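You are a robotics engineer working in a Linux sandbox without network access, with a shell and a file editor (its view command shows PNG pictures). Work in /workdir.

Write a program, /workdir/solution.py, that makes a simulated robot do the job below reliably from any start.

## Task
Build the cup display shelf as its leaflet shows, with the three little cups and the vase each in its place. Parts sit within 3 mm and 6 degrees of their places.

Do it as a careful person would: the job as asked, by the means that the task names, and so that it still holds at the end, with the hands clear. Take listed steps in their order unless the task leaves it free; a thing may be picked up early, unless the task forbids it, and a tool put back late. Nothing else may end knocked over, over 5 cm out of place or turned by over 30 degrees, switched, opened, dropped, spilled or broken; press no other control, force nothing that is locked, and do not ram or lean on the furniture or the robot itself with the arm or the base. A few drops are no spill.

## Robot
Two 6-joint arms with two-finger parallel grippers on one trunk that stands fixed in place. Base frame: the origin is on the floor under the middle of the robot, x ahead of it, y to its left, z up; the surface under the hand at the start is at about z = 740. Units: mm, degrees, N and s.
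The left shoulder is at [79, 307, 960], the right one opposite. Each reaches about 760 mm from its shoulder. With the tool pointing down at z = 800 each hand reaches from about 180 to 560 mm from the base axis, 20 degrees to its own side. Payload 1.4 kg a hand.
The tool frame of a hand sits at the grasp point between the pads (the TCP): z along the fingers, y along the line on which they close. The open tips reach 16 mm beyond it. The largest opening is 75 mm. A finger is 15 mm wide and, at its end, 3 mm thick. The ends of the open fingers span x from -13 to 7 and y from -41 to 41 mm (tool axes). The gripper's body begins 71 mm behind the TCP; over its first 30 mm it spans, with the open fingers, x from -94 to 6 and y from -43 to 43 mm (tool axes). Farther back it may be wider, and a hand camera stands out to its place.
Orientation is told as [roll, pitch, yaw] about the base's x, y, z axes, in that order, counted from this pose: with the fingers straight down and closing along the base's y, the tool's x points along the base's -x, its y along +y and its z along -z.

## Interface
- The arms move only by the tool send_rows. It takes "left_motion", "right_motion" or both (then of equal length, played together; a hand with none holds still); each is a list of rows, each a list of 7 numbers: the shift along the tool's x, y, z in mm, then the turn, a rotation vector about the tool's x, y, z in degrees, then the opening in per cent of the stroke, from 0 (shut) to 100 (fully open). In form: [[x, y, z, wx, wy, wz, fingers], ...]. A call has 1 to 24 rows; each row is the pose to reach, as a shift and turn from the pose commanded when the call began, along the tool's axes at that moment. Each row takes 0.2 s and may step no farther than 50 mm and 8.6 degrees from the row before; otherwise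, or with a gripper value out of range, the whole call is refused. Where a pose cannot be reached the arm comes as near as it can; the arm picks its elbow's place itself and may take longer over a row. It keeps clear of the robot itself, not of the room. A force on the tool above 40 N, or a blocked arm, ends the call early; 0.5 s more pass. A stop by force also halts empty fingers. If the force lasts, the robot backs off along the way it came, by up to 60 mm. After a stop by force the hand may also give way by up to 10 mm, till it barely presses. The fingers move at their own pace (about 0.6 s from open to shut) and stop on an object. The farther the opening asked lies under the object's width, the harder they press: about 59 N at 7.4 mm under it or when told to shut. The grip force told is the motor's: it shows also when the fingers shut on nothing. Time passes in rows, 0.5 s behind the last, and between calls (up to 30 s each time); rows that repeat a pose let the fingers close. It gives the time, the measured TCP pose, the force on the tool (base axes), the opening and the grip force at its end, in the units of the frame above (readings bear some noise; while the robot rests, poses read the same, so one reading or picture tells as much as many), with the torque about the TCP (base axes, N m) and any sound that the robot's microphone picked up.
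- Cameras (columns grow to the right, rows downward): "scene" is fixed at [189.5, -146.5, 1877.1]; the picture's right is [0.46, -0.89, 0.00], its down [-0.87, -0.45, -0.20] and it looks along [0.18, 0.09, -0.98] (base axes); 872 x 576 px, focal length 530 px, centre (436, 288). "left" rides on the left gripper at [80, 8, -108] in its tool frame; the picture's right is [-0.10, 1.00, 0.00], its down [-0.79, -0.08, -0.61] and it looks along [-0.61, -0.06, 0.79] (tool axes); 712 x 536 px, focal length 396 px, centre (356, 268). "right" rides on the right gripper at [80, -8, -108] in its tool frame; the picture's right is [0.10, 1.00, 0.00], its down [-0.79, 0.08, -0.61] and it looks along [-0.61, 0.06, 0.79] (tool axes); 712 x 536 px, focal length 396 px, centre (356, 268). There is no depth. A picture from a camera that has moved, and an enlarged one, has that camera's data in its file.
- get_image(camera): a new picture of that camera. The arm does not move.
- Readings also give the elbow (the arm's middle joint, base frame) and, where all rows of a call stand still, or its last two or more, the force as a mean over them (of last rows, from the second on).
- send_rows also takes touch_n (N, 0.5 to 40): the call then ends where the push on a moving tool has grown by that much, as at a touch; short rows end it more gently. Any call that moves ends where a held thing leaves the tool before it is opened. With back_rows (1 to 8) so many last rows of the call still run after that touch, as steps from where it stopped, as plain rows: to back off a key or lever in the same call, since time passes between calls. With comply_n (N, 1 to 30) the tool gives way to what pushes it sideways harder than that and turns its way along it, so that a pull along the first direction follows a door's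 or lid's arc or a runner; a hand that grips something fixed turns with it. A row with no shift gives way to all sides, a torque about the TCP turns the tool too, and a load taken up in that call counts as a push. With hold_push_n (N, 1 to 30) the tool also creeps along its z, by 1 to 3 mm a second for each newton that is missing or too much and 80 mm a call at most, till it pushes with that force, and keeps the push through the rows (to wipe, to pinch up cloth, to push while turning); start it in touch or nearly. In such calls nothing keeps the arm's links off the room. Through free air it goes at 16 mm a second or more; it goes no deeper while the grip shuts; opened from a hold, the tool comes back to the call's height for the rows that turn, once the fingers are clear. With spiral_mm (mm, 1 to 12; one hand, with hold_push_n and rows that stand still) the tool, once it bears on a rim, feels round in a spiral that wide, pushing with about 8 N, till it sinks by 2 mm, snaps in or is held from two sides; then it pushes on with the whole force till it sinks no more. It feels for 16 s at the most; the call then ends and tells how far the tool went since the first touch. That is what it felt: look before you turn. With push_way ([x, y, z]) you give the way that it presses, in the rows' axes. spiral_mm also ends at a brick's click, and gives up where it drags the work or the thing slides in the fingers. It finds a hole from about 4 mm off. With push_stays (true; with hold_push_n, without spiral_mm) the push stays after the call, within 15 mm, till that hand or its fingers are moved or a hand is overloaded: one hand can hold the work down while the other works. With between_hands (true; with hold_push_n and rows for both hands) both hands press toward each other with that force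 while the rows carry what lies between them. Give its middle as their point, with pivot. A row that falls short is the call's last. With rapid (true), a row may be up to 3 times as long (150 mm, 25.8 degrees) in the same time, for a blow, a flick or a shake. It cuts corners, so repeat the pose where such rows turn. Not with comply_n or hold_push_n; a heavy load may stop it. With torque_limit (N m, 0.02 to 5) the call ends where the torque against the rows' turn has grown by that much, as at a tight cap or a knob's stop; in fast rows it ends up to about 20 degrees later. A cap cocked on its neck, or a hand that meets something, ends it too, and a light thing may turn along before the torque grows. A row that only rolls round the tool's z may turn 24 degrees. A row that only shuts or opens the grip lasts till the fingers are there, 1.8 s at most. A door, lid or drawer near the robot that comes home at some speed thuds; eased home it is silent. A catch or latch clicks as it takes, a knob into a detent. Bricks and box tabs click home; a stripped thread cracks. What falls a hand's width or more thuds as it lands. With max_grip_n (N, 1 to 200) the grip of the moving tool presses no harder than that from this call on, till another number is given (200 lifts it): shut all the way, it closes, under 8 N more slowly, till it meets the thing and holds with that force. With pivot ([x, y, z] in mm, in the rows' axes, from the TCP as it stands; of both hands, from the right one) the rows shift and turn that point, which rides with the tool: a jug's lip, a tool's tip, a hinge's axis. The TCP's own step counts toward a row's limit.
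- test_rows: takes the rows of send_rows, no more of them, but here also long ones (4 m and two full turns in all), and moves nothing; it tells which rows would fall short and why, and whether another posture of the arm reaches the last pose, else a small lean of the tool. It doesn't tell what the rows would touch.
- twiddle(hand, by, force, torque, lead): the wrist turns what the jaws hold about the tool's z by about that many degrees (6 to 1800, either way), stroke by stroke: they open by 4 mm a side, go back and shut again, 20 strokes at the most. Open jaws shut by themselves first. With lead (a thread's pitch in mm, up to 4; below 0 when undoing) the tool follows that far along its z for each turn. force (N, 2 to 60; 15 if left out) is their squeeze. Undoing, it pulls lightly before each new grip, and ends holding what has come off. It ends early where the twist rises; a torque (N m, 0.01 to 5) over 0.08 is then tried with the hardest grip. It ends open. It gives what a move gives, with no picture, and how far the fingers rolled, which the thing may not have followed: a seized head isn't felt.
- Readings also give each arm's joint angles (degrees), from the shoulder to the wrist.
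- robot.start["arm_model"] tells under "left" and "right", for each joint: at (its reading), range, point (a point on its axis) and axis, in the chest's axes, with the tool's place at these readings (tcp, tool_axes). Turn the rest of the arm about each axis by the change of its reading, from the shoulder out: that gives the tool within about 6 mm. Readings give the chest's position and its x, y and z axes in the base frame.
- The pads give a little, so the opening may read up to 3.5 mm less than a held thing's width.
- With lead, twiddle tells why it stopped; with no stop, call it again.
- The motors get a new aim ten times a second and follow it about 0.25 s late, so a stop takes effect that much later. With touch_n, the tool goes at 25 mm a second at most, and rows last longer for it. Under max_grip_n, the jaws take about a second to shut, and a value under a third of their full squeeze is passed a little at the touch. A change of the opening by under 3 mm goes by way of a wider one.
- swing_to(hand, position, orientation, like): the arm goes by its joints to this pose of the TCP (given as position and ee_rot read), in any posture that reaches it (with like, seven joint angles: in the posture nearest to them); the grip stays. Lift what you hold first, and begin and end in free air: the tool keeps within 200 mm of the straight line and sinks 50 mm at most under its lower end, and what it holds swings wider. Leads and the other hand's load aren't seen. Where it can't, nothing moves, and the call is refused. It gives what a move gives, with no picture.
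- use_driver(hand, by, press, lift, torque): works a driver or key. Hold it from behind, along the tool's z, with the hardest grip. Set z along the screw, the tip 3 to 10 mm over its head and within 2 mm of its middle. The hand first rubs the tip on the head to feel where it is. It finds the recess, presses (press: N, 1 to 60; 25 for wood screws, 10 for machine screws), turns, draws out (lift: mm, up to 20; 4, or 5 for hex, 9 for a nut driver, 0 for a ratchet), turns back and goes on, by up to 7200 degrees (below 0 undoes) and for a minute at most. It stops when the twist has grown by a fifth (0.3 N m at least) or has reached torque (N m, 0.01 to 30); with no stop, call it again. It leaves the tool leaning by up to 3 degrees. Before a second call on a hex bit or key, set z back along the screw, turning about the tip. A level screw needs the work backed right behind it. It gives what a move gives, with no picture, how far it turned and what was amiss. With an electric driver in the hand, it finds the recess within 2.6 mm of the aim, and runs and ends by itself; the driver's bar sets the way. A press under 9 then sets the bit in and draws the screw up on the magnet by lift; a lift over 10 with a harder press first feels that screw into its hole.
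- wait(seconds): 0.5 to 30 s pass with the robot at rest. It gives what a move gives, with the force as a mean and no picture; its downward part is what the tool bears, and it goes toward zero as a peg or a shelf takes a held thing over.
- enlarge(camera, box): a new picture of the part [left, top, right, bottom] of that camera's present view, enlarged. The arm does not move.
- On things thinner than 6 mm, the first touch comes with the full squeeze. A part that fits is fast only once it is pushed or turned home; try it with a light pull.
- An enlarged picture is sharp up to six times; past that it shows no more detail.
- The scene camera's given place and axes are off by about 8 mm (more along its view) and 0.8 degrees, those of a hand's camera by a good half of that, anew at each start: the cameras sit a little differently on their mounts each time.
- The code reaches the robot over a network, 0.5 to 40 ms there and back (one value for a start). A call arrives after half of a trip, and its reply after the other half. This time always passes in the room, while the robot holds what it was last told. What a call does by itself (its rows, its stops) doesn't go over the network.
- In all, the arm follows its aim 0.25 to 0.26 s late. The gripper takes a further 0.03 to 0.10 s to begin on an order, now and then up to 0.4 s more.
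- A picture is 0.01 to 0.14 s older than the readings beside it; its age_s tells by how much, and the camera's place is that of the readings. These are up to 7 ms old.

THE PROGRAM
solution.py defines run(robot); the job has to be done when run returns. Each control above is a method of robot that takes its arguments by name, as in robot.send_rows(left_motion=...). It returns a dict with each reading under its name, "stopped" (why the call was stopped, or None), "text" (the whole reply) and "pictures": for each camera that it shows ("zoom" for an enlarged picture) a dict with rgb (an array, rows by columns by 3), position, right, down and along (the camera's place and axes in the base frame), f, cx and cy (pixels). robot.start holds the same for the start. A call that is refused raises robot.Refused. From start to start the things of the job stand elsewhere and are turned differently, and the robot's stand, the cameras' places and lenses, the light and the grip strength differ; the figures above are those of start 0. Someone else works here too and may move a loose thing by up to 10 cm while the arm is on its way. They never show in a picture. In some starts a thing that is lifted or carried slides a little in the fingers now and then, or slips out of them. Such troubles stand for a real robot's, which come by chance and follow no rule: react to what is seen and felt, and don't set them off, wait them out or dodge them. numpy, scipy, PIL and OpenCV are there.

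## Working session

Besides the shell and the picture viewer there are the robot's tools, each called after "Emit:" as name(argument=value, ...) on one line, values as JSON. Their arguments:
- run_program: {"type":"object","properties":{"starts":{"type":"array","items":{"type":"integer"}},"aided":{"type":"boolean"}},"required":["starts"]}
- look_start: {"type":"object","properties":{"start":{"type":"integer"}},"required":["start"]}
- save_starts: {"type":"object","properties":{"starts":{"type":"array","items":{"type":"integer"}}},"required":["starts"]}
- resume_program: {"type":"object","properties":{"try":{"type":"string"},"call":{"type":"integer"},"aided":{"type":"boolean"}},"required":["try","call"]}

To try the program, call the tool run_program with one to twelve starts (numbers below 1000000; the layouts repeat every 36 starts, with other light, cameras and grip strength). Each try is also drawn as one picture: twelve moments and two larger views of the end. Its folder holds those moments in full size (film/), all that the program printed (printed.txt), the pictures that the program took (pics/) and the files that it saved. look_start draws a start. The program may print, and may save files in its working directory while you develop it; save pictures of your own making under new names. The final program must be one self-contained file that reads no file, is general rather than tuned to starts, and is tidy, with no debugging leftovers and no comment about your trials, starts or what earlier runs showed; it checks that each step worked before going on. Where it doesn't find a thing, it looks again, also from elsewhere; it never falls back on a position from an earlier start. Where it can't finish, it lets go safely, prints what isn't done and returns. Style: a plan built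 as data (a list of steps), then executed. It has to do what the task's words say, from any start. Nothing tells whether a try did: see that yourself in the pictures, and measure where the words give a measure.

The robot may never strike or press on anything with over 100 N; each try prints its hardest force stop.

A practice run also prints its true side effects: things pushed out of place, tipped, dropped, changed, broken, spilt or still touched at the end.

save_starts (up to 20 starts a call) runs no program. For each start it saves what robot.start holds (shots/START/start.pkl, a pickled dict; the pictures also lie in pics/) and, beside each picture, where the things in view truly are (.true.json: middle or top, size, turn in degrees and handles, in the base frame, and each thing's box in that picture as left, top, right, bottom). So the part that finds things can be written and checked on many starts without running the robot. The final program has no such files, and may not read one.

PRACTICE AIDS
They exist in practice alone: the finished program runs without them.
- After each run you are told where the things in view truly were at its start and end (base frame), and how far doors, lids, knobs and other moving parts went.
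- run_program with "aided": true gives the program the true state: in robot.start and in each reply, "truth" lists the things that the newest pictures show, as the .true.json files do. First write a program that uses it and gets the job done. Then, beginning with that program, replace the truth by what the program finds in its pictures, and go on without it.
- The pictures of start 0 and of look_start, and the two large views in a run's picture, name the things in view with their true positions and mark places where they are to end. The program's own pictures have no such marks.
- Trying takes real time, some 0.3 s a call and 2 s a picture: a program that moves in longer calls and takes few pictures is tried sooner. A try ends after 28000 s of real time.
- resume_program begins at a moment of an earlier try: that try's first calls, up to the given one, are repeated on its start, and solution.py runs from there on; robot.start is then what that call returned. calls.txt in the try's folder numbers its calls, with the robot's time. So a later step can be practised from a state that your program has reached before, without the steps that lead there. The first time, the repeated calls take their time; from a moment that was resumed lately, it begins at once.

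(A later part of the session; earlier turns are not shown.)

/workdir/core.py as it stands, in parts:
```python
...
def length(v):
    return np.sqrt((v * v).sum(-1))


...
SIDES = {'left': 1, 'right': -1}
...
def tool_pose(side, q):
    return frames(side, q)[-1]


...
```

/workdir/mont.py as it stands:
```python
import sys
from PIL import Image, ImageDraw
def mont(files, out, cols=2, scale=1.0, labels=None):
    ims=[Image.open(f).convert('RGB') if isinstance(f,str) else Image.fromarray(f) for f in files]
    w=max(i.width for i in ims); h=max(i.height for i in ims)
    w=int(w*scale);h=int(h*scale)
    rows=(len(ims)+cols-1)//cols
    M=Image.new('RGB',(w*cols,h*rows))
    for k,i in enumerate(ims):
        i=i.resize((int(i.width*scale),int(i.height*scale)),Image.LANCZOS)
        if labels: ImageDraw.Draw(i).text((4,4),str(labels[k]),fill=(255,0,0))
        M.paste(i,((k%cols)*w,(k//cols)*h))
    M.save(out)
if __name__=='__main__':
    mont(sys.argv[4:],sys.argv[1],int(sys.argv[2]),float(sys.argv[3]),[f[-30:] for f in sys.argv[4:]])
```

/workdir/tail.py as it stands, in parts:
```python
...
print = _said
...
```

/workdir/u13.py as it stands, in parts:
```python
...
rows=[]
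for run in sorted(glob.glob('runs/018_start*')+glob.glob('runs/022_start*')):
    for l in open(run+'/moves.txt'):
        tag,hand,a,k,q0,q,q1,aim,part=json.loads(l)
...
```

View /workdir/runs/023_start85/film.png

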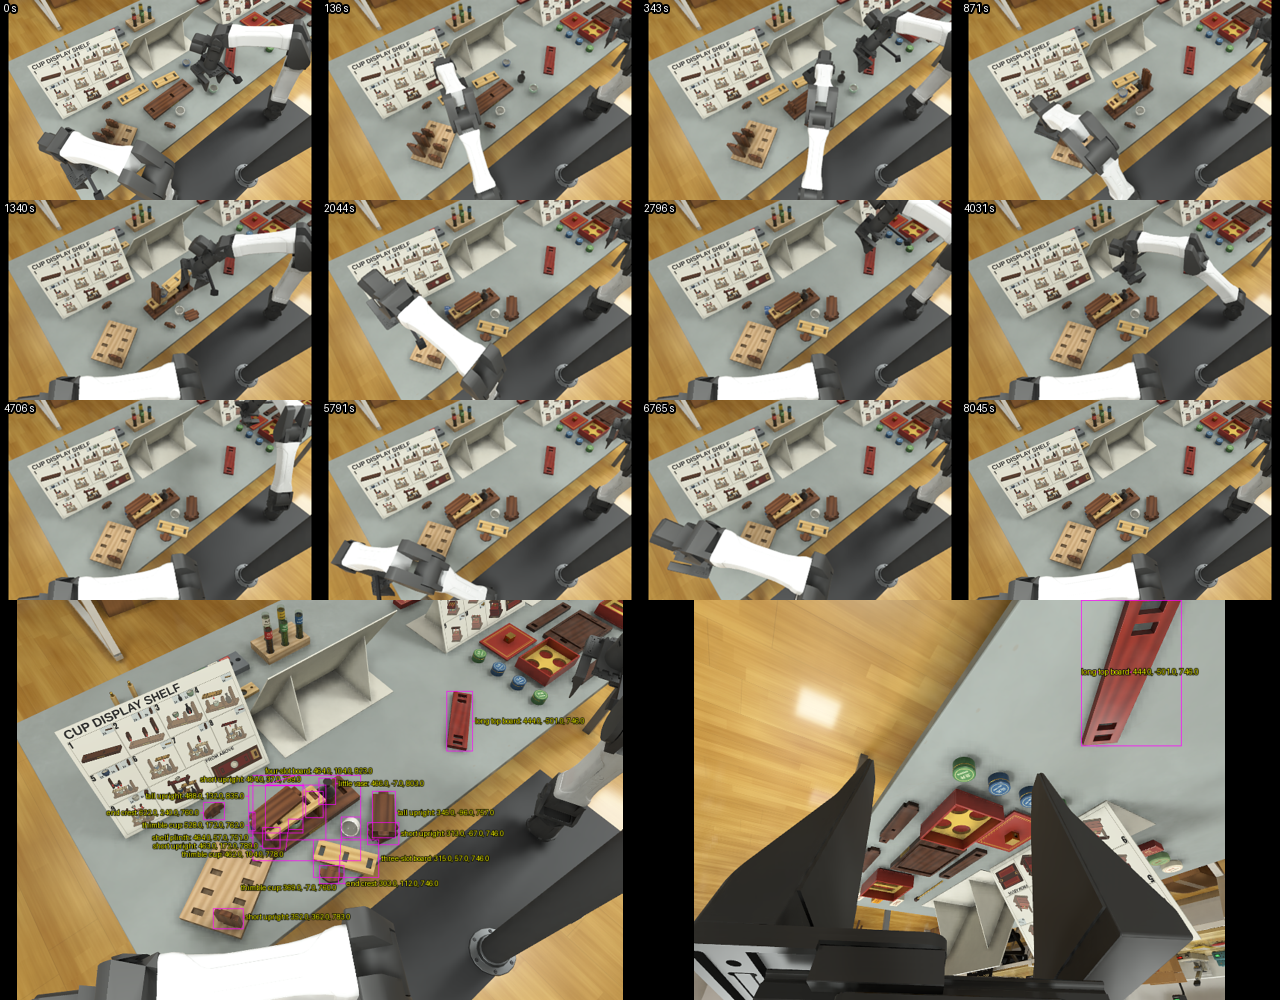

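```bash
cd /workdir; awk '{ if (match($0,/ c[0-9]+ /)) {c=substr($0,RSTART+2,RLENGTH-3)+0; if (c>=632 && c<=660) print}}' runs/023_start85/log.txt | sed 's/^\[ *[0-9]* //; s/ t[0-9]*\]//; s/ dq \[[^]]*\]//' | cut -c1-160; python mont.py m.png 3 0.6 runs/023_start85/looks/{208,209,210,211,212,213}.jpg
```

```text
c632 look 207 right 13 good !three3(0.36 n209 d0.0) tall6(0.66 n113 d0.0) !short10(0.06 n82 d0.0)
c633    travel r x1 way 186 err [ 0.7  0.4 -0.4] 0.2deg F [1.7, 0.8, -0.1] w75.0
c634 look 208 right 7 good !three3(0.37 n379 d0.0) !vase5(0.28 n72 d0.0) tall6(0.64 n165 d0.0) !short9(0.50 n50 d0.0) !short10(0.03 n173 d0.0)
c634 ===== tall right upright snapshot at call 634
c634 TRANSFER tall6 right w56 depth 35 tilt 14>20 [ 453. -160.  763.] -> [ 453. -161.  762.] GOAL q [ 11.  36.  -6. -31.  14. -94.] [  7.  36.  -4. -32.  20. -9
c635    travel r x1 way 125 err [-0.9 -0.9 -3. ] 0.7deg F [-0.8, -0.5, -1.1] w75.0
c636 look 209 right 0 good LOST:plinth0[448 -46 740] LOST:four2[446   1 817] LOST:vase5[ 451 -113  762] LOST:tall6[ 453 -160  763] LOST:tall7[444  44 829] LOST:
c636 SAID tall right upright: it does not lie as it did
c637    travel r x1 way 105 err [2.2 2.2 2.7] 0.7deg F [-0.1, -0.3, -0.3] w75.0
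c638 look 210 right 3 good !crest12(0.00 n27 d0.0)
c639    travel r x1 way 78 err [-17.   -3.4  29.5] 4.5deg F [1.2, -2.7, 12.2] w74.7
c640 look 211 right 1 good
c641    travel r x1 way 187 err [0.1 1.2 1.5] 0.5deg F [-0.8, 0.4, 0.0] w75.0
c642 look 212 right 4 good
c643    travel r x1 way 188 err [-19.8  -5.6  39.3] 2.6deg F [-3.5, -0.3, 13.8] w74.7
c644 look 213 right 2 good !holder1(0.08 n37 d0.0)
c645    travel r x1 way 122 err [-0.1 -0.2 -0.7] 0.4deg F [0.3, 0.2, 0.7] w75.0
c646 look 214 right 3 good !holder1(0.00 n44 d0.0)
c648    travel r x2 way 181 err [-5.3  6.   6.8] 1.3deg F [-0.2, 1.1, 3.7] w75.0
c649 look 215 right 1 good
c651    travel r x2 way 329 err [ 3.8 -0.1  2.1] 1.6deg F [-0.2, -1.0, 1.8] w75.0
c652 look 216 right 4 good
c654    travel r x2 way 345 err [-0.1 -1.4 -4.3] 0.5deg F [0.6, -0.8, -0.7] w75.0
c655 look 217 right 0 good !holder1(0.22 n63 d0.0) LOST:crest13[324  54 751] !cup14(0.46 n87 d0.0)
c655 ===== low left upright snapshot at call 655
c656    travel r x1 way 129 err [ 3.7 -8.9 -1.7] 2.2deg F [-1.2, -1.3, 0.5] w75.0
c657 look 218 right 3 good +crest13[324  55 751]
c658    travel r x1 way 104 err [-20.3 -13.3  27.7] 4.6deg F [2.9, 1.0, 11.6] w74.4
c659 look 219 right 1 good
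c660    travel r x1 way 185 err [-0.6 -0.4 -0.4] 0.1deg F [-1.4, 0.1, -1.0] w75.0
```

View /workdir/m.png

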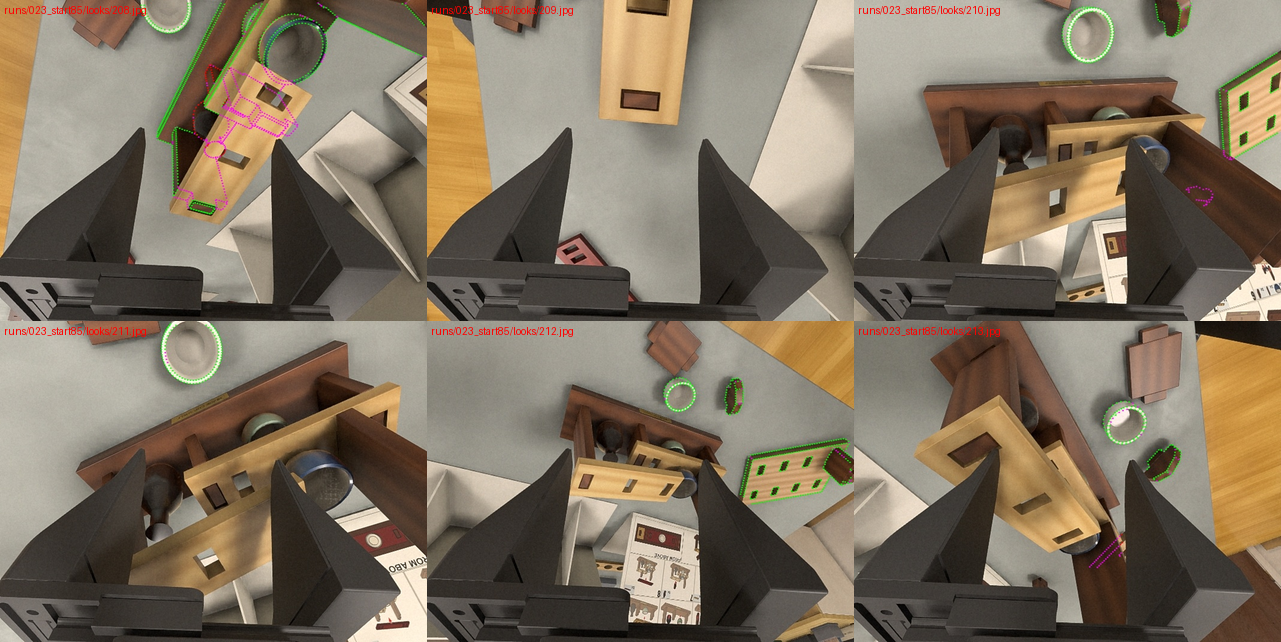

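```bash
cd /workdir; grep -h "SAID\|SHOVE\|MAKEWAY\|TRANSFER crest\|LOST\|+crest" runs/023_start82/log.txt | sed 's/ q \[.*//' | cut -c1-190 | head -16; ls runs/023_start82/snap_* | sort -t_ -k3 -n | tail -14 | tr '\n' ' '; cat u6.py; grep -h "falls short\|no free" -B3 runs/023_start7[45]/log.txt | cut -c1-260
```

```text
[  23 c5 t14] look 1 scene 15 good +plinth0[412 -15 740] +holder1[411 316 740] +four2[548  95 740] +three3[529 -89 740] +vase5[ 442 -308  740] +tall6[438 397 756] +tall7[446 347 756] +short8
[1433 c386 t794] SAID tall left upright: it has slipped out
[2057 c610 t1238] TRANSFER crest12 left w56 depth 30 tilt 30>30 [254. 263. 751.] -> [414.  93. 963.] GOAL
[2182 c646 t1332] MAKEWAY crest13 [[0.91, -0.41, -0.03, 627.2], [0.41, 0.91, -0.01, 332.37], [0.03, -0.0, 1.0, 750.8]]
[2185 c646 t1332] SAID right crest: there is no way to grip it as it lies
[2203 c648 t1342] MAKEWAY crest13 [[0.91, -0.41, -0.02, 627.23], [0.41, 0.91, -0.01, 332.37], [0.03, -0.0, 1.0, 750.77]]
[2205 c648 t1342] SAID right crest: there is no way to grip it as it lies
[2218 c650 t1351] MAKEWAY crest13 [[0.91, -0.41, -0.02, 627.23], [0.41, 0.91, -0.01, 332.37], [0.02, -0.0, 1.0, 750.76]]
[2222 c650 t1351] SAID right crest: there is no way to grip it as it lies
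[2236 c652 t1360] MAKEWAY crest13 [[0.91, -0.41, -0.02, 627.25], [0.41, 0.91, -0.01, 332.38], [0.02, -0.0, 1.0, 750.74]]
[2238 c652 t1360] SAID right crest: there is no way to grip it as it lies
[2253 c654 t1370] MAKEWAY crest13 [[0.91, -0.41, -0.02, 627.26], [0.41, 0.91, -0.0, 332.34], [0.02, -0.01, 1.0, 750.76]]
[2255 c654 t1370] SAID right crest: there is no way to grip it as it lies
[2270 c656 t1380] MAKEWAY crest13 [[0.91, -0.41, -0.02, 627.27], [0.41, 0.91, -0.0, 332.35], [0.02, -0.01, 1.0, 750.75]]
[2272 c656 t1380] SAID right crest: there is no way to grip it as it lies
[2286 c658 t1390] MAKEWAY crest13 [[0.91, -0.41, -0.02, 627.32], [0.41, 0.91, -0.0, 332.35], [0.02, -0.01, 1.0, 750.74]]
runs/023_start82/snap_648.pkl runs/023_start82/snap_650.pkl runs/023_start82/snap_652.pkl runs/023_start82/snap_654.pkl runs/023_start82/snap_656.pkl runs/023_start82/snap_658.pkl runs/023_start82/snap_660.pkl runs/023_start82/snap_662.pkl runs/023_start82/snap_664.pkl runs/023_start82/snap_666.pkl runs/023_start82/snap_668.pkl runs/023_start82/snap_675.pkl runs/023_start82/snap_682.pkl runs/023_start82/snap_690.pkl from dev import *
from core import *
import sys,time
b,tag,st=load(sys.argv[1]); w=b.world
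step=next(s for s in PLAN if s.name==tag); part=b.candidates(step)[0]
print(short(w,part),part.pose.round(2)[:3].tolist(),'rise',can_rise(part,w.standing(part)))
print('walls',[(int(s.corners[:,0].min()),int(s.corners[:,1].min())) for s in w.walls])
G=Grasps.of(part.shape); others=w.standing(part)
for hand in w.hands:
    ob=Obstacles(w,hand,others); tools=part.pose@G.poses; rows=[]
    for k in range(len(tools)):
        for t in range(tools.shape[1]):
            T=tools[k,t]; g=G.one(k,t)
            if T[2,2]>0.1 or moved(T,PALM.corners)[:,2].min()<TABLE+6: continue
            q=hand.readings(Spot.stages(T,g.depth)); r=room_to_limits(q).min()
            if not r>0: continue
            rows.append((round(r),round(ob.way_in(T,g),1),round(ob.gripper_gap(shift(0,0,np.linspace(0,LIFT,5))@T,g.width),1),round(ob.arm_gaps(q).min()),round(g.width),round(np.arccos(-T[2,2])/DEG),int(q[0,2])))
    rows.sort(key=lambda r:-min(r[1]-2,r[2]-2,(r[3]-7)/3,r[0]-3))
    print(hand.name,len(rows),'room,way_in,shut,arm,width,tilt,q3'); [print('  ',*r) for r in rows[:6]]
[2345 c604 t1248]    travel l x2 way 528 err [0.3 0.6 2.5] 0.5deg dq [ 0.08 -0.11 -0.43  0.11 -0.18 -0.24] F [-0.4, 0.1, -1.2] w32.2
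[2359 c607 t1262] REPLY send_rows None right hand out of reach, approached as far as the arm can: row 17 (row 17: the arm would meet the robot's body; short by 7.0 mm and 0.0 degrees)
[2359 c608 t1262] REPLY swing_to None 
[2359 c608 t1262] SAID top upright: the arm falls short
--
[2360 c608 t1262] TRANSFER short8 right w12 depth 40 tilt 40>50 [362.  50. 768.] -> [ 491. -168.  896.] GOAL q [ 69.  56.  -6. -47. -37.  76.] [ 25.   2.  30. -81. -26. -27.]
[2361 c609 t1264] REPLY send_rows None right hand out of reach, approached as far as the arm can: row 3 (row 3: the arm would meet the robot's body; short by 4.0 mm and 0.0 degrees)
[2361 c610 t1264] REPLY swing_to None 
[2361 c610 t1264] SAID top upright: the arm falls short
--
[2619 c758 t1529]    slide l x1 free way 30 err [-0.2 -0.1 -0.2] 0.0deg dq [-0.02  0.02  0.05 -0.04  0.02  0.01] F [0.3, -0.1, -1.9] w11.2
[2620 c759 t1529] look 249 left 2 good crest12(0.82 n105 d0.2)
[2620 c759 t1529]    vague 0.55
[2633 c759 t1529] SAID right crest: no free path
```

View /workdir/runs/023_start82/film.png

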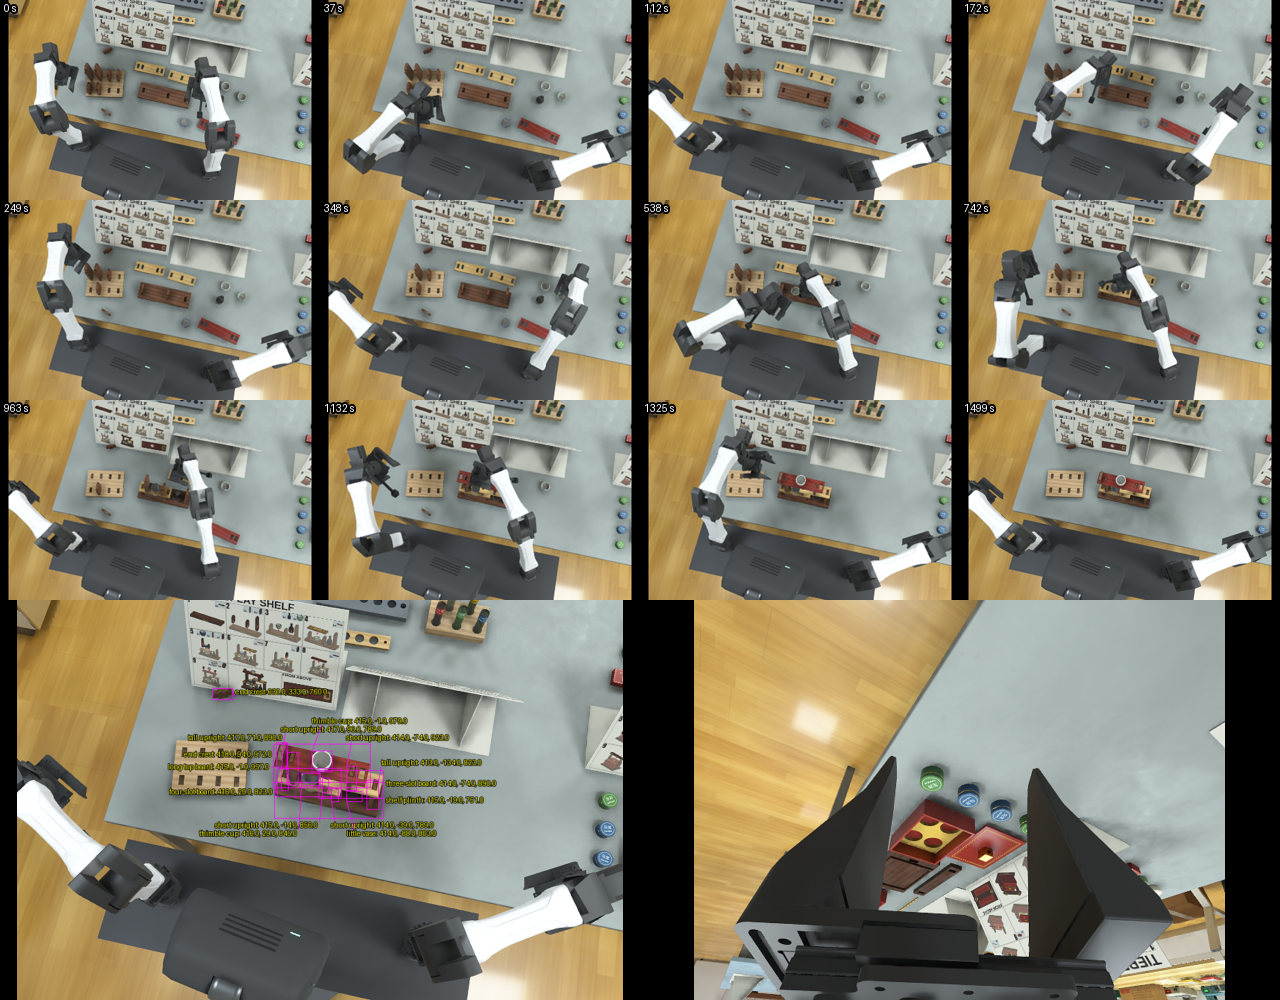

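```bash
cd /workdir; export OMP_NUM_THREADS=1; grep -h "DROP\|crest13(" runs/023_start82/log.txt | cut -c1-150 | awk 'NR<8' ; python u6.py runs/023_start82/snap_648.pkl; n=$(grep "c648 " runs/023_start82/log.txt | grep -o "look [0-9]*" | cut -d' ' -f2); python mont.py m.png 2 0.8 runs/023_start82/looks/{$((n-1)),$n}.jpg; cat > u16.py <<'E'
from dev import *
import sys
rows=[]
for run in sorted(glob.glob('runs/018_start*')+glob.glob('runs/02[23]_start*')):
    if run.endswith('85'): continue
    for l in open(run+'/moves.txt'):
        tag,hand,a,k,q0,q,q1,aim,part=json.loads(l)
        if tag=='travel':
            s=c.SIDES[hand]; rows.append((np.abs(np.subtract(q,q1)).max(),c.length((c.tool_pose(s,np.array(q))-c.tool_pose(s,np.array(q1)))[:3,3]),run[5:],part))
rows.sort(key=lambda r:-r[0]); print(len(rows),np.percentile([r[0] for r in rows],[50,90,99,99.9])); [print('%.1f deg %.0f mm'%r[:2],*r[2:]) for r in rows[:10]]
E
python u16.py
```

```text
[ 770 c136 t330] look 42 right 10 good tall6(0.56 n142 d0.4) !short9(0.50 n38 d0.0) !crest13(0.50 n26 d0.0)
[1019 c216 t479] look 67 right 9 good vase5(0.70 n73 d2.0) !crest13(0.54 n35 d0.0)
[1431 c384 t792] DROP tall7 [464. 346. 921.]
[1438 c388 t799] look 120 left 6 good +tall7[600 422 746] crest13(0.82 n57 d30.4)
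[1806 c510 t1061] look 154 right 12 good !vase5(0.25 n32 d0.0) !short8(0.51 n37 d0.0) short9(0.69 n86 d2.2) !crest13(0.53 n19 d0.0)
[1820 c516 t1068] look 156 right 11 good !vase5(0.25 n32 d0.3) short9(0.64 n85 d1.8) !crest13(0.50 n18 d0.0) !cup14(0.52 n21 d0.4) !cup15(0.54 n28 d0.
crest13 [[0.91, -0.41, -0.02, 627.23], [0.41, 0.91, -0.01, 332.37], [0.03, -0.0, 1.0, 750.77]] rise True
walls [(790, -660), (790, -570), (750, -480), (626, -390), (626, -300), (626, -210), (626, -120), (640, -30), (640, 60), (640, 150), (640, 240), (640, 330), (690, 420), (790, 510)]
left 61 room,way_in,shut,arm,width,tilt,q3
   64 -9.1 -5.3 -14 56 54 8
   66 -9.2 -5.3 -8 56 51 6
   16 -9.6 -9.6 14 12 40 -48
   15 -9.7 -9.7 -13 12 60 -42
   49 -9.7 -5.9 -25 56 61 14
   66 -9.9 -6.1 -12 56 51 6
right 0 room,way_in,shut,arm,width,tilt,q3
3228 [0.37 0.67 1.14 1.87]
2.7 deg 11 mm 022_start41 None
2.2 deg 3 mm 023_start88 None
2.1 deg 6 mm 022_start16 None
1.9 deg 11 mm 023_start74 None
1.8 deg 3 mm 022_start44 None
1.6 deg 3 mm 022_start16 None
1.6 deg 4 mm 023_start78 short upright
1.6 deg 5 mm 023_start84 None
1.5 deg 2 mm 022_start44 None
1.5 deg 3 mm 023_start88 None
```

View /workdir/m.png

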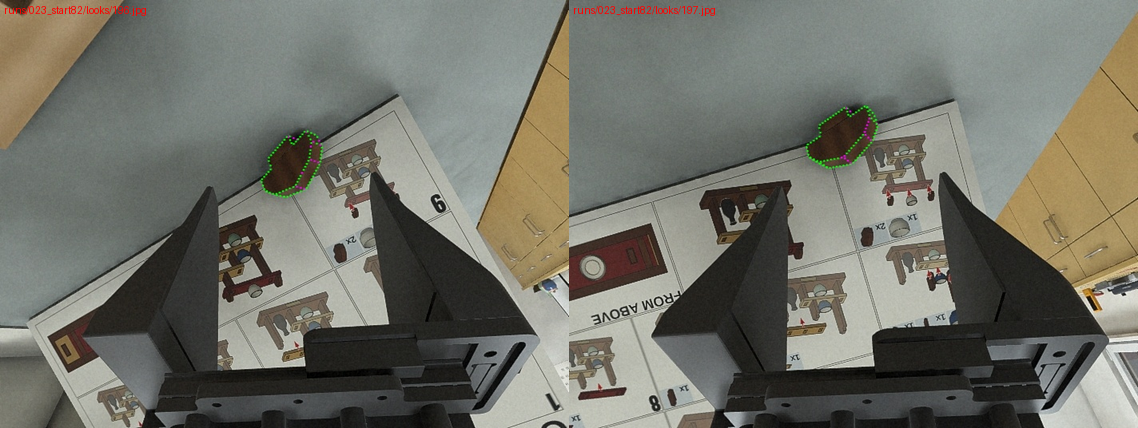

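```bash
cd /workdir; echo '{}' > dev.json; wc -l src/*.py; cat src/h_*.py
```

```text
   149 src/a_geom.py
   284 src/b_shapes.py
   241 src/c_vision.py
    78 src/d_belief.py
   560 src/e_world.py
   428 src/f_plan.py
   118 src/g_arm.py
   496 src/h_job.py
  2354 total


# ---------------------------------------------------------------- the job

class Step:
    """Puts a part on one that is in place, so far along it, or a board on two uprights."""

    def __init__(self, name, shape, on, at=0.0, glaze=None):
        self.name, self.shape, self.on, self.at, self.glaze = name, shape, on, at, glaze

    def goal(self, placed):
        under = [placed[name] for name in self.on]
        if len(under) == 1:
            pose = under[0].pose @ shift(self.at, 0, under[0].shape.top)
        else:
            level = placed['plinth'].pose
            a, b = [(inv(level) @ p.pose @ (0, 0, p.shape.high, 1))[:3] for p in under]
            pose = level @ shift(*(a + b) / 2) @ turn(Z, np.arctan2(b[1] - a[1], b[0] - a[0]) / DEG)
        return Spot(pose, placed['plinth'], 0 if self.shape.profile is not None else TENON)


PLAN = [
    Step('low left upright', SHORT, on=['plinth'], at=-115),
    Step('low middle upright', SHORT, on=['plinth'], at=20),
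    Step('tall right upright', TALL, on=['plinth'], at=115),
    Step('green cup', CUP, on=['plinth'], at=-47.5, glaze='green'),
    Step('vase', VASE, on=['plinth'], at=67.5),
    Step('four-slot board', FOUR_SLOT, on=['low left upright', 'low middle upright']),
    Step('blue cup', CUP, on=['four-slot board'], glaze='blue'),
    Step('tall left upright', TALL, on=['four-slot board'], at=-42.5),
    Step('second middle upright', SHORT, on=['four-slot board'], at=42.5),
    Step('three-slot board', THREE_SLOT, on=['second middle upright', 'tall right upright']),
    Step('top upright', SHORT, on=['three-slot board']),
    Step('top board', TOP_BOARD, on=['tall left upright', 'top upright']),
    Step('white cup', CUP, on=['top board'], glaze='white'),
    Step('left crest', CREST, on=['top board'], at=-95.5),
    Step('right crest', CREST, on=['top board'], at=95.5),
]

SURVEY = [(330, 400), (560, 380), (560, 90), (330, 90)]
SWEEP = [(x, y) for y in (-450, -270, -90, 90, 270, 450) for x in (320, 540)]
FEELING = [(0, 0), (0, 0), (0, 0), (1.4, 0), (-1.4, 0), (0, 1.4), (0, -1.4)]
TRIES = 12


class Builder:
    def __init__(self, robot):
        self.robot, self.world = robot, World(robot.start)
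        self.arms = {hand: Arm(robot, self.world, hand) for hand in self.world.hands}
        self.placed = {'plinth': self.world.plinth}
        self.tries = {step.name: TRIES for step in PLAN}
        self.creep = {}

    # ------------------------------------------------------------ looking

    def look(self, hand=None):
        world, name = self.world, hand.name if hand else 'scene'
        view = View(world, self.robot.get_image(camera=name)['pictures'][name], hand)
        if hand and hand.width > 70 and not world.kit_area:
            world.find_camera(view)
        world.study(view)
        world.detect_missing(view)
        world.map_table(view)
        return view

    def look_at(self, target, distance, used, subjects=(), hands=None):
        """Looks at a point with a free hand, from a place that differs from the ones used."""
        hands = hands or [hand for hand in self.world.hands if not hand.part]
        (_, q), hand = min(((viewpoint(self.world, hand, target, distance, used, subjects), hand) for hand in hands),
                           key=lambda choice: choice[0][0] + 2 * self.parked(choice[1]))
        if q is not None:
            used.append((hand.pose(q) @ hand.mount.value)[:3, 3])
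            with contextlib.suppress(Setback):
                self.go(hand, q, 75)
                self.look(hand)

    def watch(self, hand, tool, support, used):
        """Brings the other hand's camera to where it shows the held part and what that is to stand on at this tool pose."""
        world, part, other = self.world, hand.part, self.world.other(hand)
        skin = moved(tool @ hand.carried(), part.shape.skin)
        under = [p for p in world.family(support) if p.shape.distance(moved(inv(p.pose), skin)).min() < 2.5]
        beside = np.r_[[hand.q], hand.readings(Spot.stages(tool, hand.grasp.depth))]
        used.append(hand.camera()[0][:3, 3])
        _, q = viewpoint(world, other, part.middle, 290, used, [part] + under, beside)
        if q is not None and not other.part:
            used.append((other.pose(q) @ other.mount.value)[:3, 3])
            with contextlib.suppress(Setback):
                self.arms[other].travel(q)
        if not hand.part:
            raise Setback('it has slipped out')

    def look_on(self, hand):
        """Looks with the other hand, if that is near by."""
        if not self.parked(self.world.other(hand)):
            self.look(self.world.other(hand))

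    def survey(self):
        world, used = self.world, []
        self.clear_hands()
        self.look()
        for hand in world.hands:
            for x, y in SURVEY:
                self.look_at((x, y * hand.side, TABLE), 420, used, hands=[hand])
        world.fix_frame()
        if any(part.found for part in world.parts):
            world.find_walls()
        self.search(world.parts)

    def search(self, parts, everywhere=True):
        """Looks where these parts went missing and then over the whole table, till they are found."""
        used = []

        def look_for(wanted, target, far):
            missing = [part for part in wanted if not part.found]
            if missing:
                self.look_at(target, far, used)
            for part in missing:
                if part.found and part.fallen:
                    part.confirmed = False
                    self.make_sure(part)
                part.fallen |= not part.found and not part.support and bool(part.shape.grips)

        for part in parts:
            for far in (300, 230, 400, 260) if part.missed_at is not None else ():
                look_for([part], (*part.missed_at[:2], min(part.missed_at[2], TABLE + far / 6)), far)
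        for far in (300, 380) if everywhere else ():
            for place in SWEEP:
                look_for(parts, (*place, TABLE), far)

    def sighted(self, part):
        """Whether a picture confirms a part where it is believed to be; looks from other sides if need be."""
        used = []
        for far in (230, 280, 200):
            if part.found and not part.confirmed:
                self.look_at(part.middle, far, used, [part])
        return part.confirmed

    def make_sure(self, part):
        """Gives a part up as lost unless it is sighted; or rather its support, if that is gone too."""
        base = self.world.base_of(part)
        if not self.sighted(part) and part.found:
            base.confirmed = False
            if base is not part and self.sighted(base):
                self.world.lose(part)
            else:
                self.world.lose(base, fallen=base is part)
        return part.found

    def still_there(self, hand, parts):
        """Looks whether these parts stand where they are believed to; hidden ones have the benefit of the doubt."""
        self.look(hand)
        fits = [part.last_fit for part in parts if part.last_fit]
        if parts[0].found and (any(fit.good for fit in fits) or sum(fit.count for fit in fits) < 40):
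            return True
        parts[0].confirmed = False
        return False

    # ------------------------------------------------------------ moving

    @staticmethod
    def parked(hand):
        return np.abs(hand.q - hand.parking).max() < 5

    def park(self, hand):
        if not self.parked(hand):
            self.arms[hand].travel(hand.parking)

    def clear_hands(self):
        for hand in self.world.hands * 2:
            with contextlib.suppress(Setback):
                self.park(hand)

    def go(self, hand, q, opening=None):
        """Takes a hand through free air, once the other has made way."""
        self.park(self.world.other(hand))
        if opening is not None:
            self.arms[hand].opening = opening
        self.arms[hand].travel(q)

    def blame(self, tool, trouble):
        """A setback which later plans try to avoid by another grasp."""
        self.world.failures.append(tool)
        return Setback(trouble)

    def approach(self, part, leg):
        """Brings the open fingers up to a part, and sees that it still lies there with room round it."""
        world, hand, grasp, planned = self.world, leg.hand, leg.grasp, part.pose
        arm = self.arms[hand]
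        self.go(hand, arm.readings(planned @ grasp.back(grasp.depth + HOVER)), grasp.opening)
        for near in (False, True):
            if near:
                arm.slide(part.pose @ grasp.back(grasp.depth))
            seen = self.still_there(hand, [part])
            change = between(planned, part.pose)
            same = length(change[:3]) < 12 and length(change[3:]) < 8
            room = Obstacles(world, hand, world.standing(part)).way_in(part.pose @ grasp.pose, grasp) > 1
            if not (seen and same and room):
                if near:
                    arm.slide(hand.pose() @ shift(0, 0, -HOVER))
                if self.make_sure(part) and length(between(planned, part.pose)[:3]) < 3:
                    raise self.blame(planned @ grasp.pose, 'it is hard to get at from this side')
                raise Setback('it does not lie as it did')

    def pick(self, part, leg):
        world, hand, grasp = self.world, leg.hand, leg.grasp
        arm, tool, pads = self.arms[hand], part.pose @ grasp.pose, PAD + grid([0], (-20, 20), [0])
        arm.ease(part.pose @ grasp.back(grasp.depth), 1.0, pads)
        arm.slide(tool, free=False)
        if length(between(tool, hand.pose())[:3]) < 8:
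            arm.ease(tool, 1.3, pads, free=False)
        trouble = 'the fingers do not get round it'
        if length(between(tool, hand.pose())[:3]) < 4.5:
            arm.jaws(0, max_grip_n=part.shape.squeeze)
            trouble = None if -4.5 < hand.width - grasp.width < 2.5 else f'the fingers shut at {hand.width:.0f} mm'
        if trouble:
            self.back_off(hand, grasp)
            world.shake(world.base_of(part), 3, 2)
            raise self.blame(tool, trouble)
        world.take(hand, part, grasp)
        self.lift(hand, LIFT)
        self.inspect(hand)

    def lift(self, hand, height):
        """Raises a hand, at first by little, so that tenons come straight out of their slots."""
        start = hand.pose()
        if hand.part.shape.profile is None:
            self.arms[hand].slide(shift(0, 0, 13) @ start, free=False)
        self.arms[hand].slide(shift(0, 0, height) @ start, free=False)

    def back_off(self, hand, grasp):
        """Opens the fingers and draws them off a part."""
        arm = self.arms[hand]
        arm.jaws(grasp.opening, max_grip_n=200)
        arm.slide(hand.pose() @ shift(0, 0, -grasp.depth - HOVER), free=False)

    def inspect(self, hand, support=None):
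        """Sees how the part lies in the fingers, in which it may have slid, and that its support is still there."""
        hand.grip.loosen([0.25, 0.05, 0.25, 0.1, 0.5, 0.1])
        self.look_on(hand)
        if not self.still_there(hand, self.world.family(support) if support else [hand.part]) and support:
            self.make_sure(support)
            raise Setback('its support does not stand as it did')

    def put(self, part, leg, goal):
        """Sets the held part down at a spot; goal() tells that spot's pose as it is known at the time."""
        world, hand, spot, feet = self.world, part.hand, leg.spot, part.shape.feet
        arm, planned, used = self.arms[hand], goal(), []

        def tool(up, aside=(0, 0)):
            return shift(0, 0, up) @ goal() @ shift(*aside, 0) @ leg.twin @ inv(hand.carried())

        def miss():
            """How far the part's feet lie off to the side at most, and how high they are on average."""
            off = moved(part.pose @ inv(leg.twin), feet) - moved(goal(), feet)
            return length(off[:, :2]).max(), off[:, 2].mean()

        def line_up(up, new_view):
            """Holds the part over its place; on a support, the other hand looks on."""
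            for count in range(5):
                arm.ease(tool(up), 0.6, moved(hand.carried() @ inv(leg.twin), feet))
                if count == 0 and new_view and spot.support:
                    self.watch(hand, tool(0), spot.support, used)
                self.inspect(hand)
                if miss()[0] < (0.95 if spot.support else 4) and abs(miss()[1] - up) < 3:
                    break

        def press(up, aside=(0, 0)):
            arm.slide(tool(up, aside), free=False)
            if spot.support:
                world.shake(spot.support, 0.3, 0.15)
            return miss()[1]

        def seat(first):
            """Lowers the part till it is down or comes to bear; tells how high it stays."""
            height = press(first)
            for deep in (2, 4.5, 7):
                if height < 1.2:
                    break
                before, height = height, press(-deep)
                if before - 0.5 < height < 3:
                    break
            return height

        def insert():
            for count, aside in enumerate(FEELING):
                line_up(spot.entry + 4.5, count in (0, 2))
                if any(press(spot.entry - deep, aside) < spot.entry - 2.8 for deep in (5, 7)):
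                    return seat(-0.7)
            return spot.entry

        def stand():
            for count in range(4):
                line_up(4.5, count == 0)
                height = seat(0)
                if not spot.support:
                    break
                self.inspect(hand)
                if miss()[0] < 0.95:
                    break
            return height

        if spot.support:
            part.haunts = part.haunts[:1] + [(spot.support, inv(spot.support.pose) @ planned)]
        self.go(hand, arm.readings(tool(LIFT)))
        self.inspect(hand, spot.support)
        if length(between(planned, goal())[:3]) > 12:
            raise Setback('its support has been moved')
        height = insert() if spot.entry else stand()
        if height > 4.2:
            failed = tool(0)
            self.lift(hand, LIFT - height)
            raise self.blame(failed, 'it does not go home')
        if spot.entry:
            world.leave(part, spot.support, goal(), SEATED)
        else:
            turned = part.shape.profile is not None and abs(goal()[2, 2]) > 0.9
            level = shift(*(part.pose @ inv(leg.twin) - goal())[:2, 3], 0) @ goal()
            world.leave(part, spot.support, level, [1.5, 1.5, 0.1, 0.1, 0.1, 0] if turned else [1, 1, 0.5, 0.7, 0.7, 1.5])
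        self.back_off(hand, hand.grasp)
        self.look(hand)
        self.look_on(hand)

    def transfer(self, part, leg, step=None, final=False):
        """Carries out one leg of a plan.

        A cup or vase creeps a little as the fingers let go; that is learnt, in the tool's axes, and allowed for.
        """
        support = leg.spot.support
        local = inv(support.pose) @ leg.spot.pose if support else leg.spot.pose

        def goal():
            return step.goal(self.placed).pose if final else support.pose @ local if support else local

        if not part.hand:
            self.approach(part, leg)
            if step and part not in self.candidates(step):
                raise Setback('from near by it has another colour')
            self.pick(part, leg)
        axes, creep = (goal() @ leg.twin @ leg.grasp.pose)[:3, :3], self.creep.get(part.shape, np.zeros(3))
        self.put(part, leg, lambda: shift(*-axes[:2] @ creep, 0) @ goal())
        if not self.make_sure(part):
            raise Setback('it has not stayed where it was put')
        off = (part.pose - goal())[:2, 3]
        if final and not leg.spot.entry and length(off) < 4:
            self.creep[part.shape] = creep + 0.6 * off @ axes[:2]

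    def shove(self, part, hand, first, last):
        """Pushes a part along with the shut fingers."""
        arm = self.arms[hand]
        self.go(hand, arm.readings(first @ shift(0, 0, -2 * HOVER)), 0)
        if self.still_there(hand, [part]):
            arm.slide(first @ shift(0, 0, -12))
            arm.ease(first, 1.5, PAD[None], free=False)
            arm.slide(last, free=False)
            arm.slide(hand.pose() @ shift(0, 0, -2 * HOVER), free=False)
            part.guess.value = last @ inv(first) @ part.pose
            self.world.lose(part)

    def make_way(self, part, goal):
        """Frees a part that cannot be gripped.

        A loose thing next to it is put aside, or the part is shoved into the open; failing that, a part of
        the shelf is taken off for as long as it takes to fetch this one.
        """
        world, others = self.world, self.world.standing(part)
        shove, frees = (None, False) if part.support else plan_shove(world, part)
        near = [] if can_lift(world, part, others) else [p for p in others if p.shape.grips and length(p.middle - part.middle) < 260]
        for blocker in sorted(near, key=lambda p: (p in self.placed.values(), length(p.middle - part.middle))):
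            built_in, rest = blocker in self.placed.values(), [p for p in others if p is not blocker]
            if built_in and frees:
                break
            aside = can_lift(world, part, rest) and plan_transfer(world, blocker, None, rest + [part], shun=part.middle)
            if aside:
                later = rest + [Imagined(blocker.shape, blocker.pose)]
                self.transfer(blocker, aside[1][0])
                early = built_in and plan_transfer(world, part, goal, world.standing(part), later + [blocker])
                if early:
                    self.transfer(part, early[1][0])
                return
        if shove:
            self.shove(part, *shove)

    # ------------------------------------------------------------ the steps

    def candidates(self, step):
        """The parts that may serve for a step."""
        if step.name in self.placed:
            return [self.placed[step.name]]
        parts = [p for p in self.world.parts if p.shape is step.shape and p not in self.placed.values()]
        if step.glaze and self.world.cup(step.glaze) in parts:
            parts = [self.world.cup(step.glaze)]
        return [p for p in parts if p.hand] or parts

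    def think_ahead(self):
        """Plays the steps through in the mind, and fetches now whatever the growing shelf would shut in."""
        world = self.world
        placed, later = dict(self.placed), world.standing()
        for step in PLAN if world.plinth.found else ():
            goal = step.goal(placed)
            parts = [p for p in self.candidates(step) if p in later]
            if parts:
                plans = {p: plan_transfer(world, p, goal, [t for t in later if t is not p]) for p in parts}
                part = min(parts, key=lambda p: cost_of(plans[p]))
                later.remove(part)
                for _ in range(4):
                    hard = cost_of(plans[part]) > HARD and part.found
                    early = plan_transfer(world, part, goal, world.standing(part), later) if hard else None
                    if cost_of(early) >= cost_of(plans[part]) - 1:
                        break
                    with self.recovering(step.name):
                        self.transfer(part, early[1][0], step)
                    self.put_aside()
                    plans[part] = plan_transfer(world, part, goal, later)
            placed[step.name] = Imagined(step.shape, goal.pose)
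            later.append(placed[step.name])

    def in_place(self, step, part, within):
        off = between(step.goal(self.placed).pose, part.pose)
        turned = step.shape.profile is None and abs(off[5]) > 4
        return part.found and not part.hand and length(off[:3]) < within and length(off[3:5]) < 4 and not turned

    def done(self, step):
        return step.name in self.placed and self.in_place(step, self.placed[step.name], 2.9)

    @contextlib.contextmanager
    def recovering(self, name):
        """After a setback, whatever has gone missing is looked for where it was."""
        try:
            yield
        except Setback as setback:
            print(f'{name}: {setback}')
            self.search([p for p in self.world.parts if not p.found and not p.support], everywhere=False)

    def attempt(self, step):
        """One try at a step, planned from what is known now."""
        world = self.world
        self.tries[step.name] -= 1
        self.search([world.plinth] + [world.base_of(p) for p in self.candidates(step) if not p.found])
        if self.done(step):
            return
        goal = step.goal(self.placed)
        plans = {p: plan_transfer(world, p, goal, world.standing(p)) for p in self.candidates(step) if p.found}
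        if not plans or not world.plinth.found:
            self.tries[step.name] -= TRIES // 3
            raise Setback('it is not to be seen')
        part = min(plans, key=lambda p: (cost_of(plans[p]) - HARD * p.fallen, not p.fallen))
        if not plans[part]:
            part.confirmed = bool(part.hand)
            if not part.hand and self.make_sure(part) and not self.done(step):
                self.make_way(part, goal)
            raise Setback('there is no way to grip it as it lies')
        for leg in plans[part][1]:
            self.transfer(part, leg, step, leg.spot is goal)
        if self.in_place(step, part, min(step.shape.leeway + 0.2 * (TRIES - 1 - self.tries[step.name]), 2.5)):
            self.placed[step.name] = part

    def build(self):
        """Works on the first step that is not done, as long as there is one; then looks the shelf over."""
        for _ in range(3):
            while step := next((s for s in PLAN if not self.done(s) and self.tries[s.name] > 0), None):
                if any(earlier.name not in self.placed for earlier in PLAN[:PLAN.index(step)]):
                    return
                with self.recovering(step.name):
                    self.attempt(step)
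            self.review()
            if all(self.done(step) for step in PLAN):
                return

    def review(self):
        """Looks the shelf over from several sides."""
        used = []
        for part in self.placed.values():
            part.confirmed = False
        for along, high in ((-70, 150), (70, 150), (0, 60)):
            self.look_at((self.world.plinth.pose @ (along, 0, high, 1))[:3], 280, used)
        for part in self.placed.values():
            self.make_sure(part)

    def put_aside(self):
        """Sets down what a hand still holds."""
        for hand in self.world.hands * 3:
            plan = hand.part and plan_transfer(self.world, hand.part, None, self.world.standing())
            if plan:
                with self.recovering(hand.part.name):
                    self.transfer(hand.part, plan[1][0])


def run(robot):
    builder = Builder(robot)
    builder.survey()
    builder.think_ahead()
    builder.build()
    builder.put_aside()
    builder.clear_hands()
    missing = [step.name for step in PLAN if not builder.done(step)]
    print('Not done: ' + ', '.join(missing) if missing else 'The shelf is built.')
```

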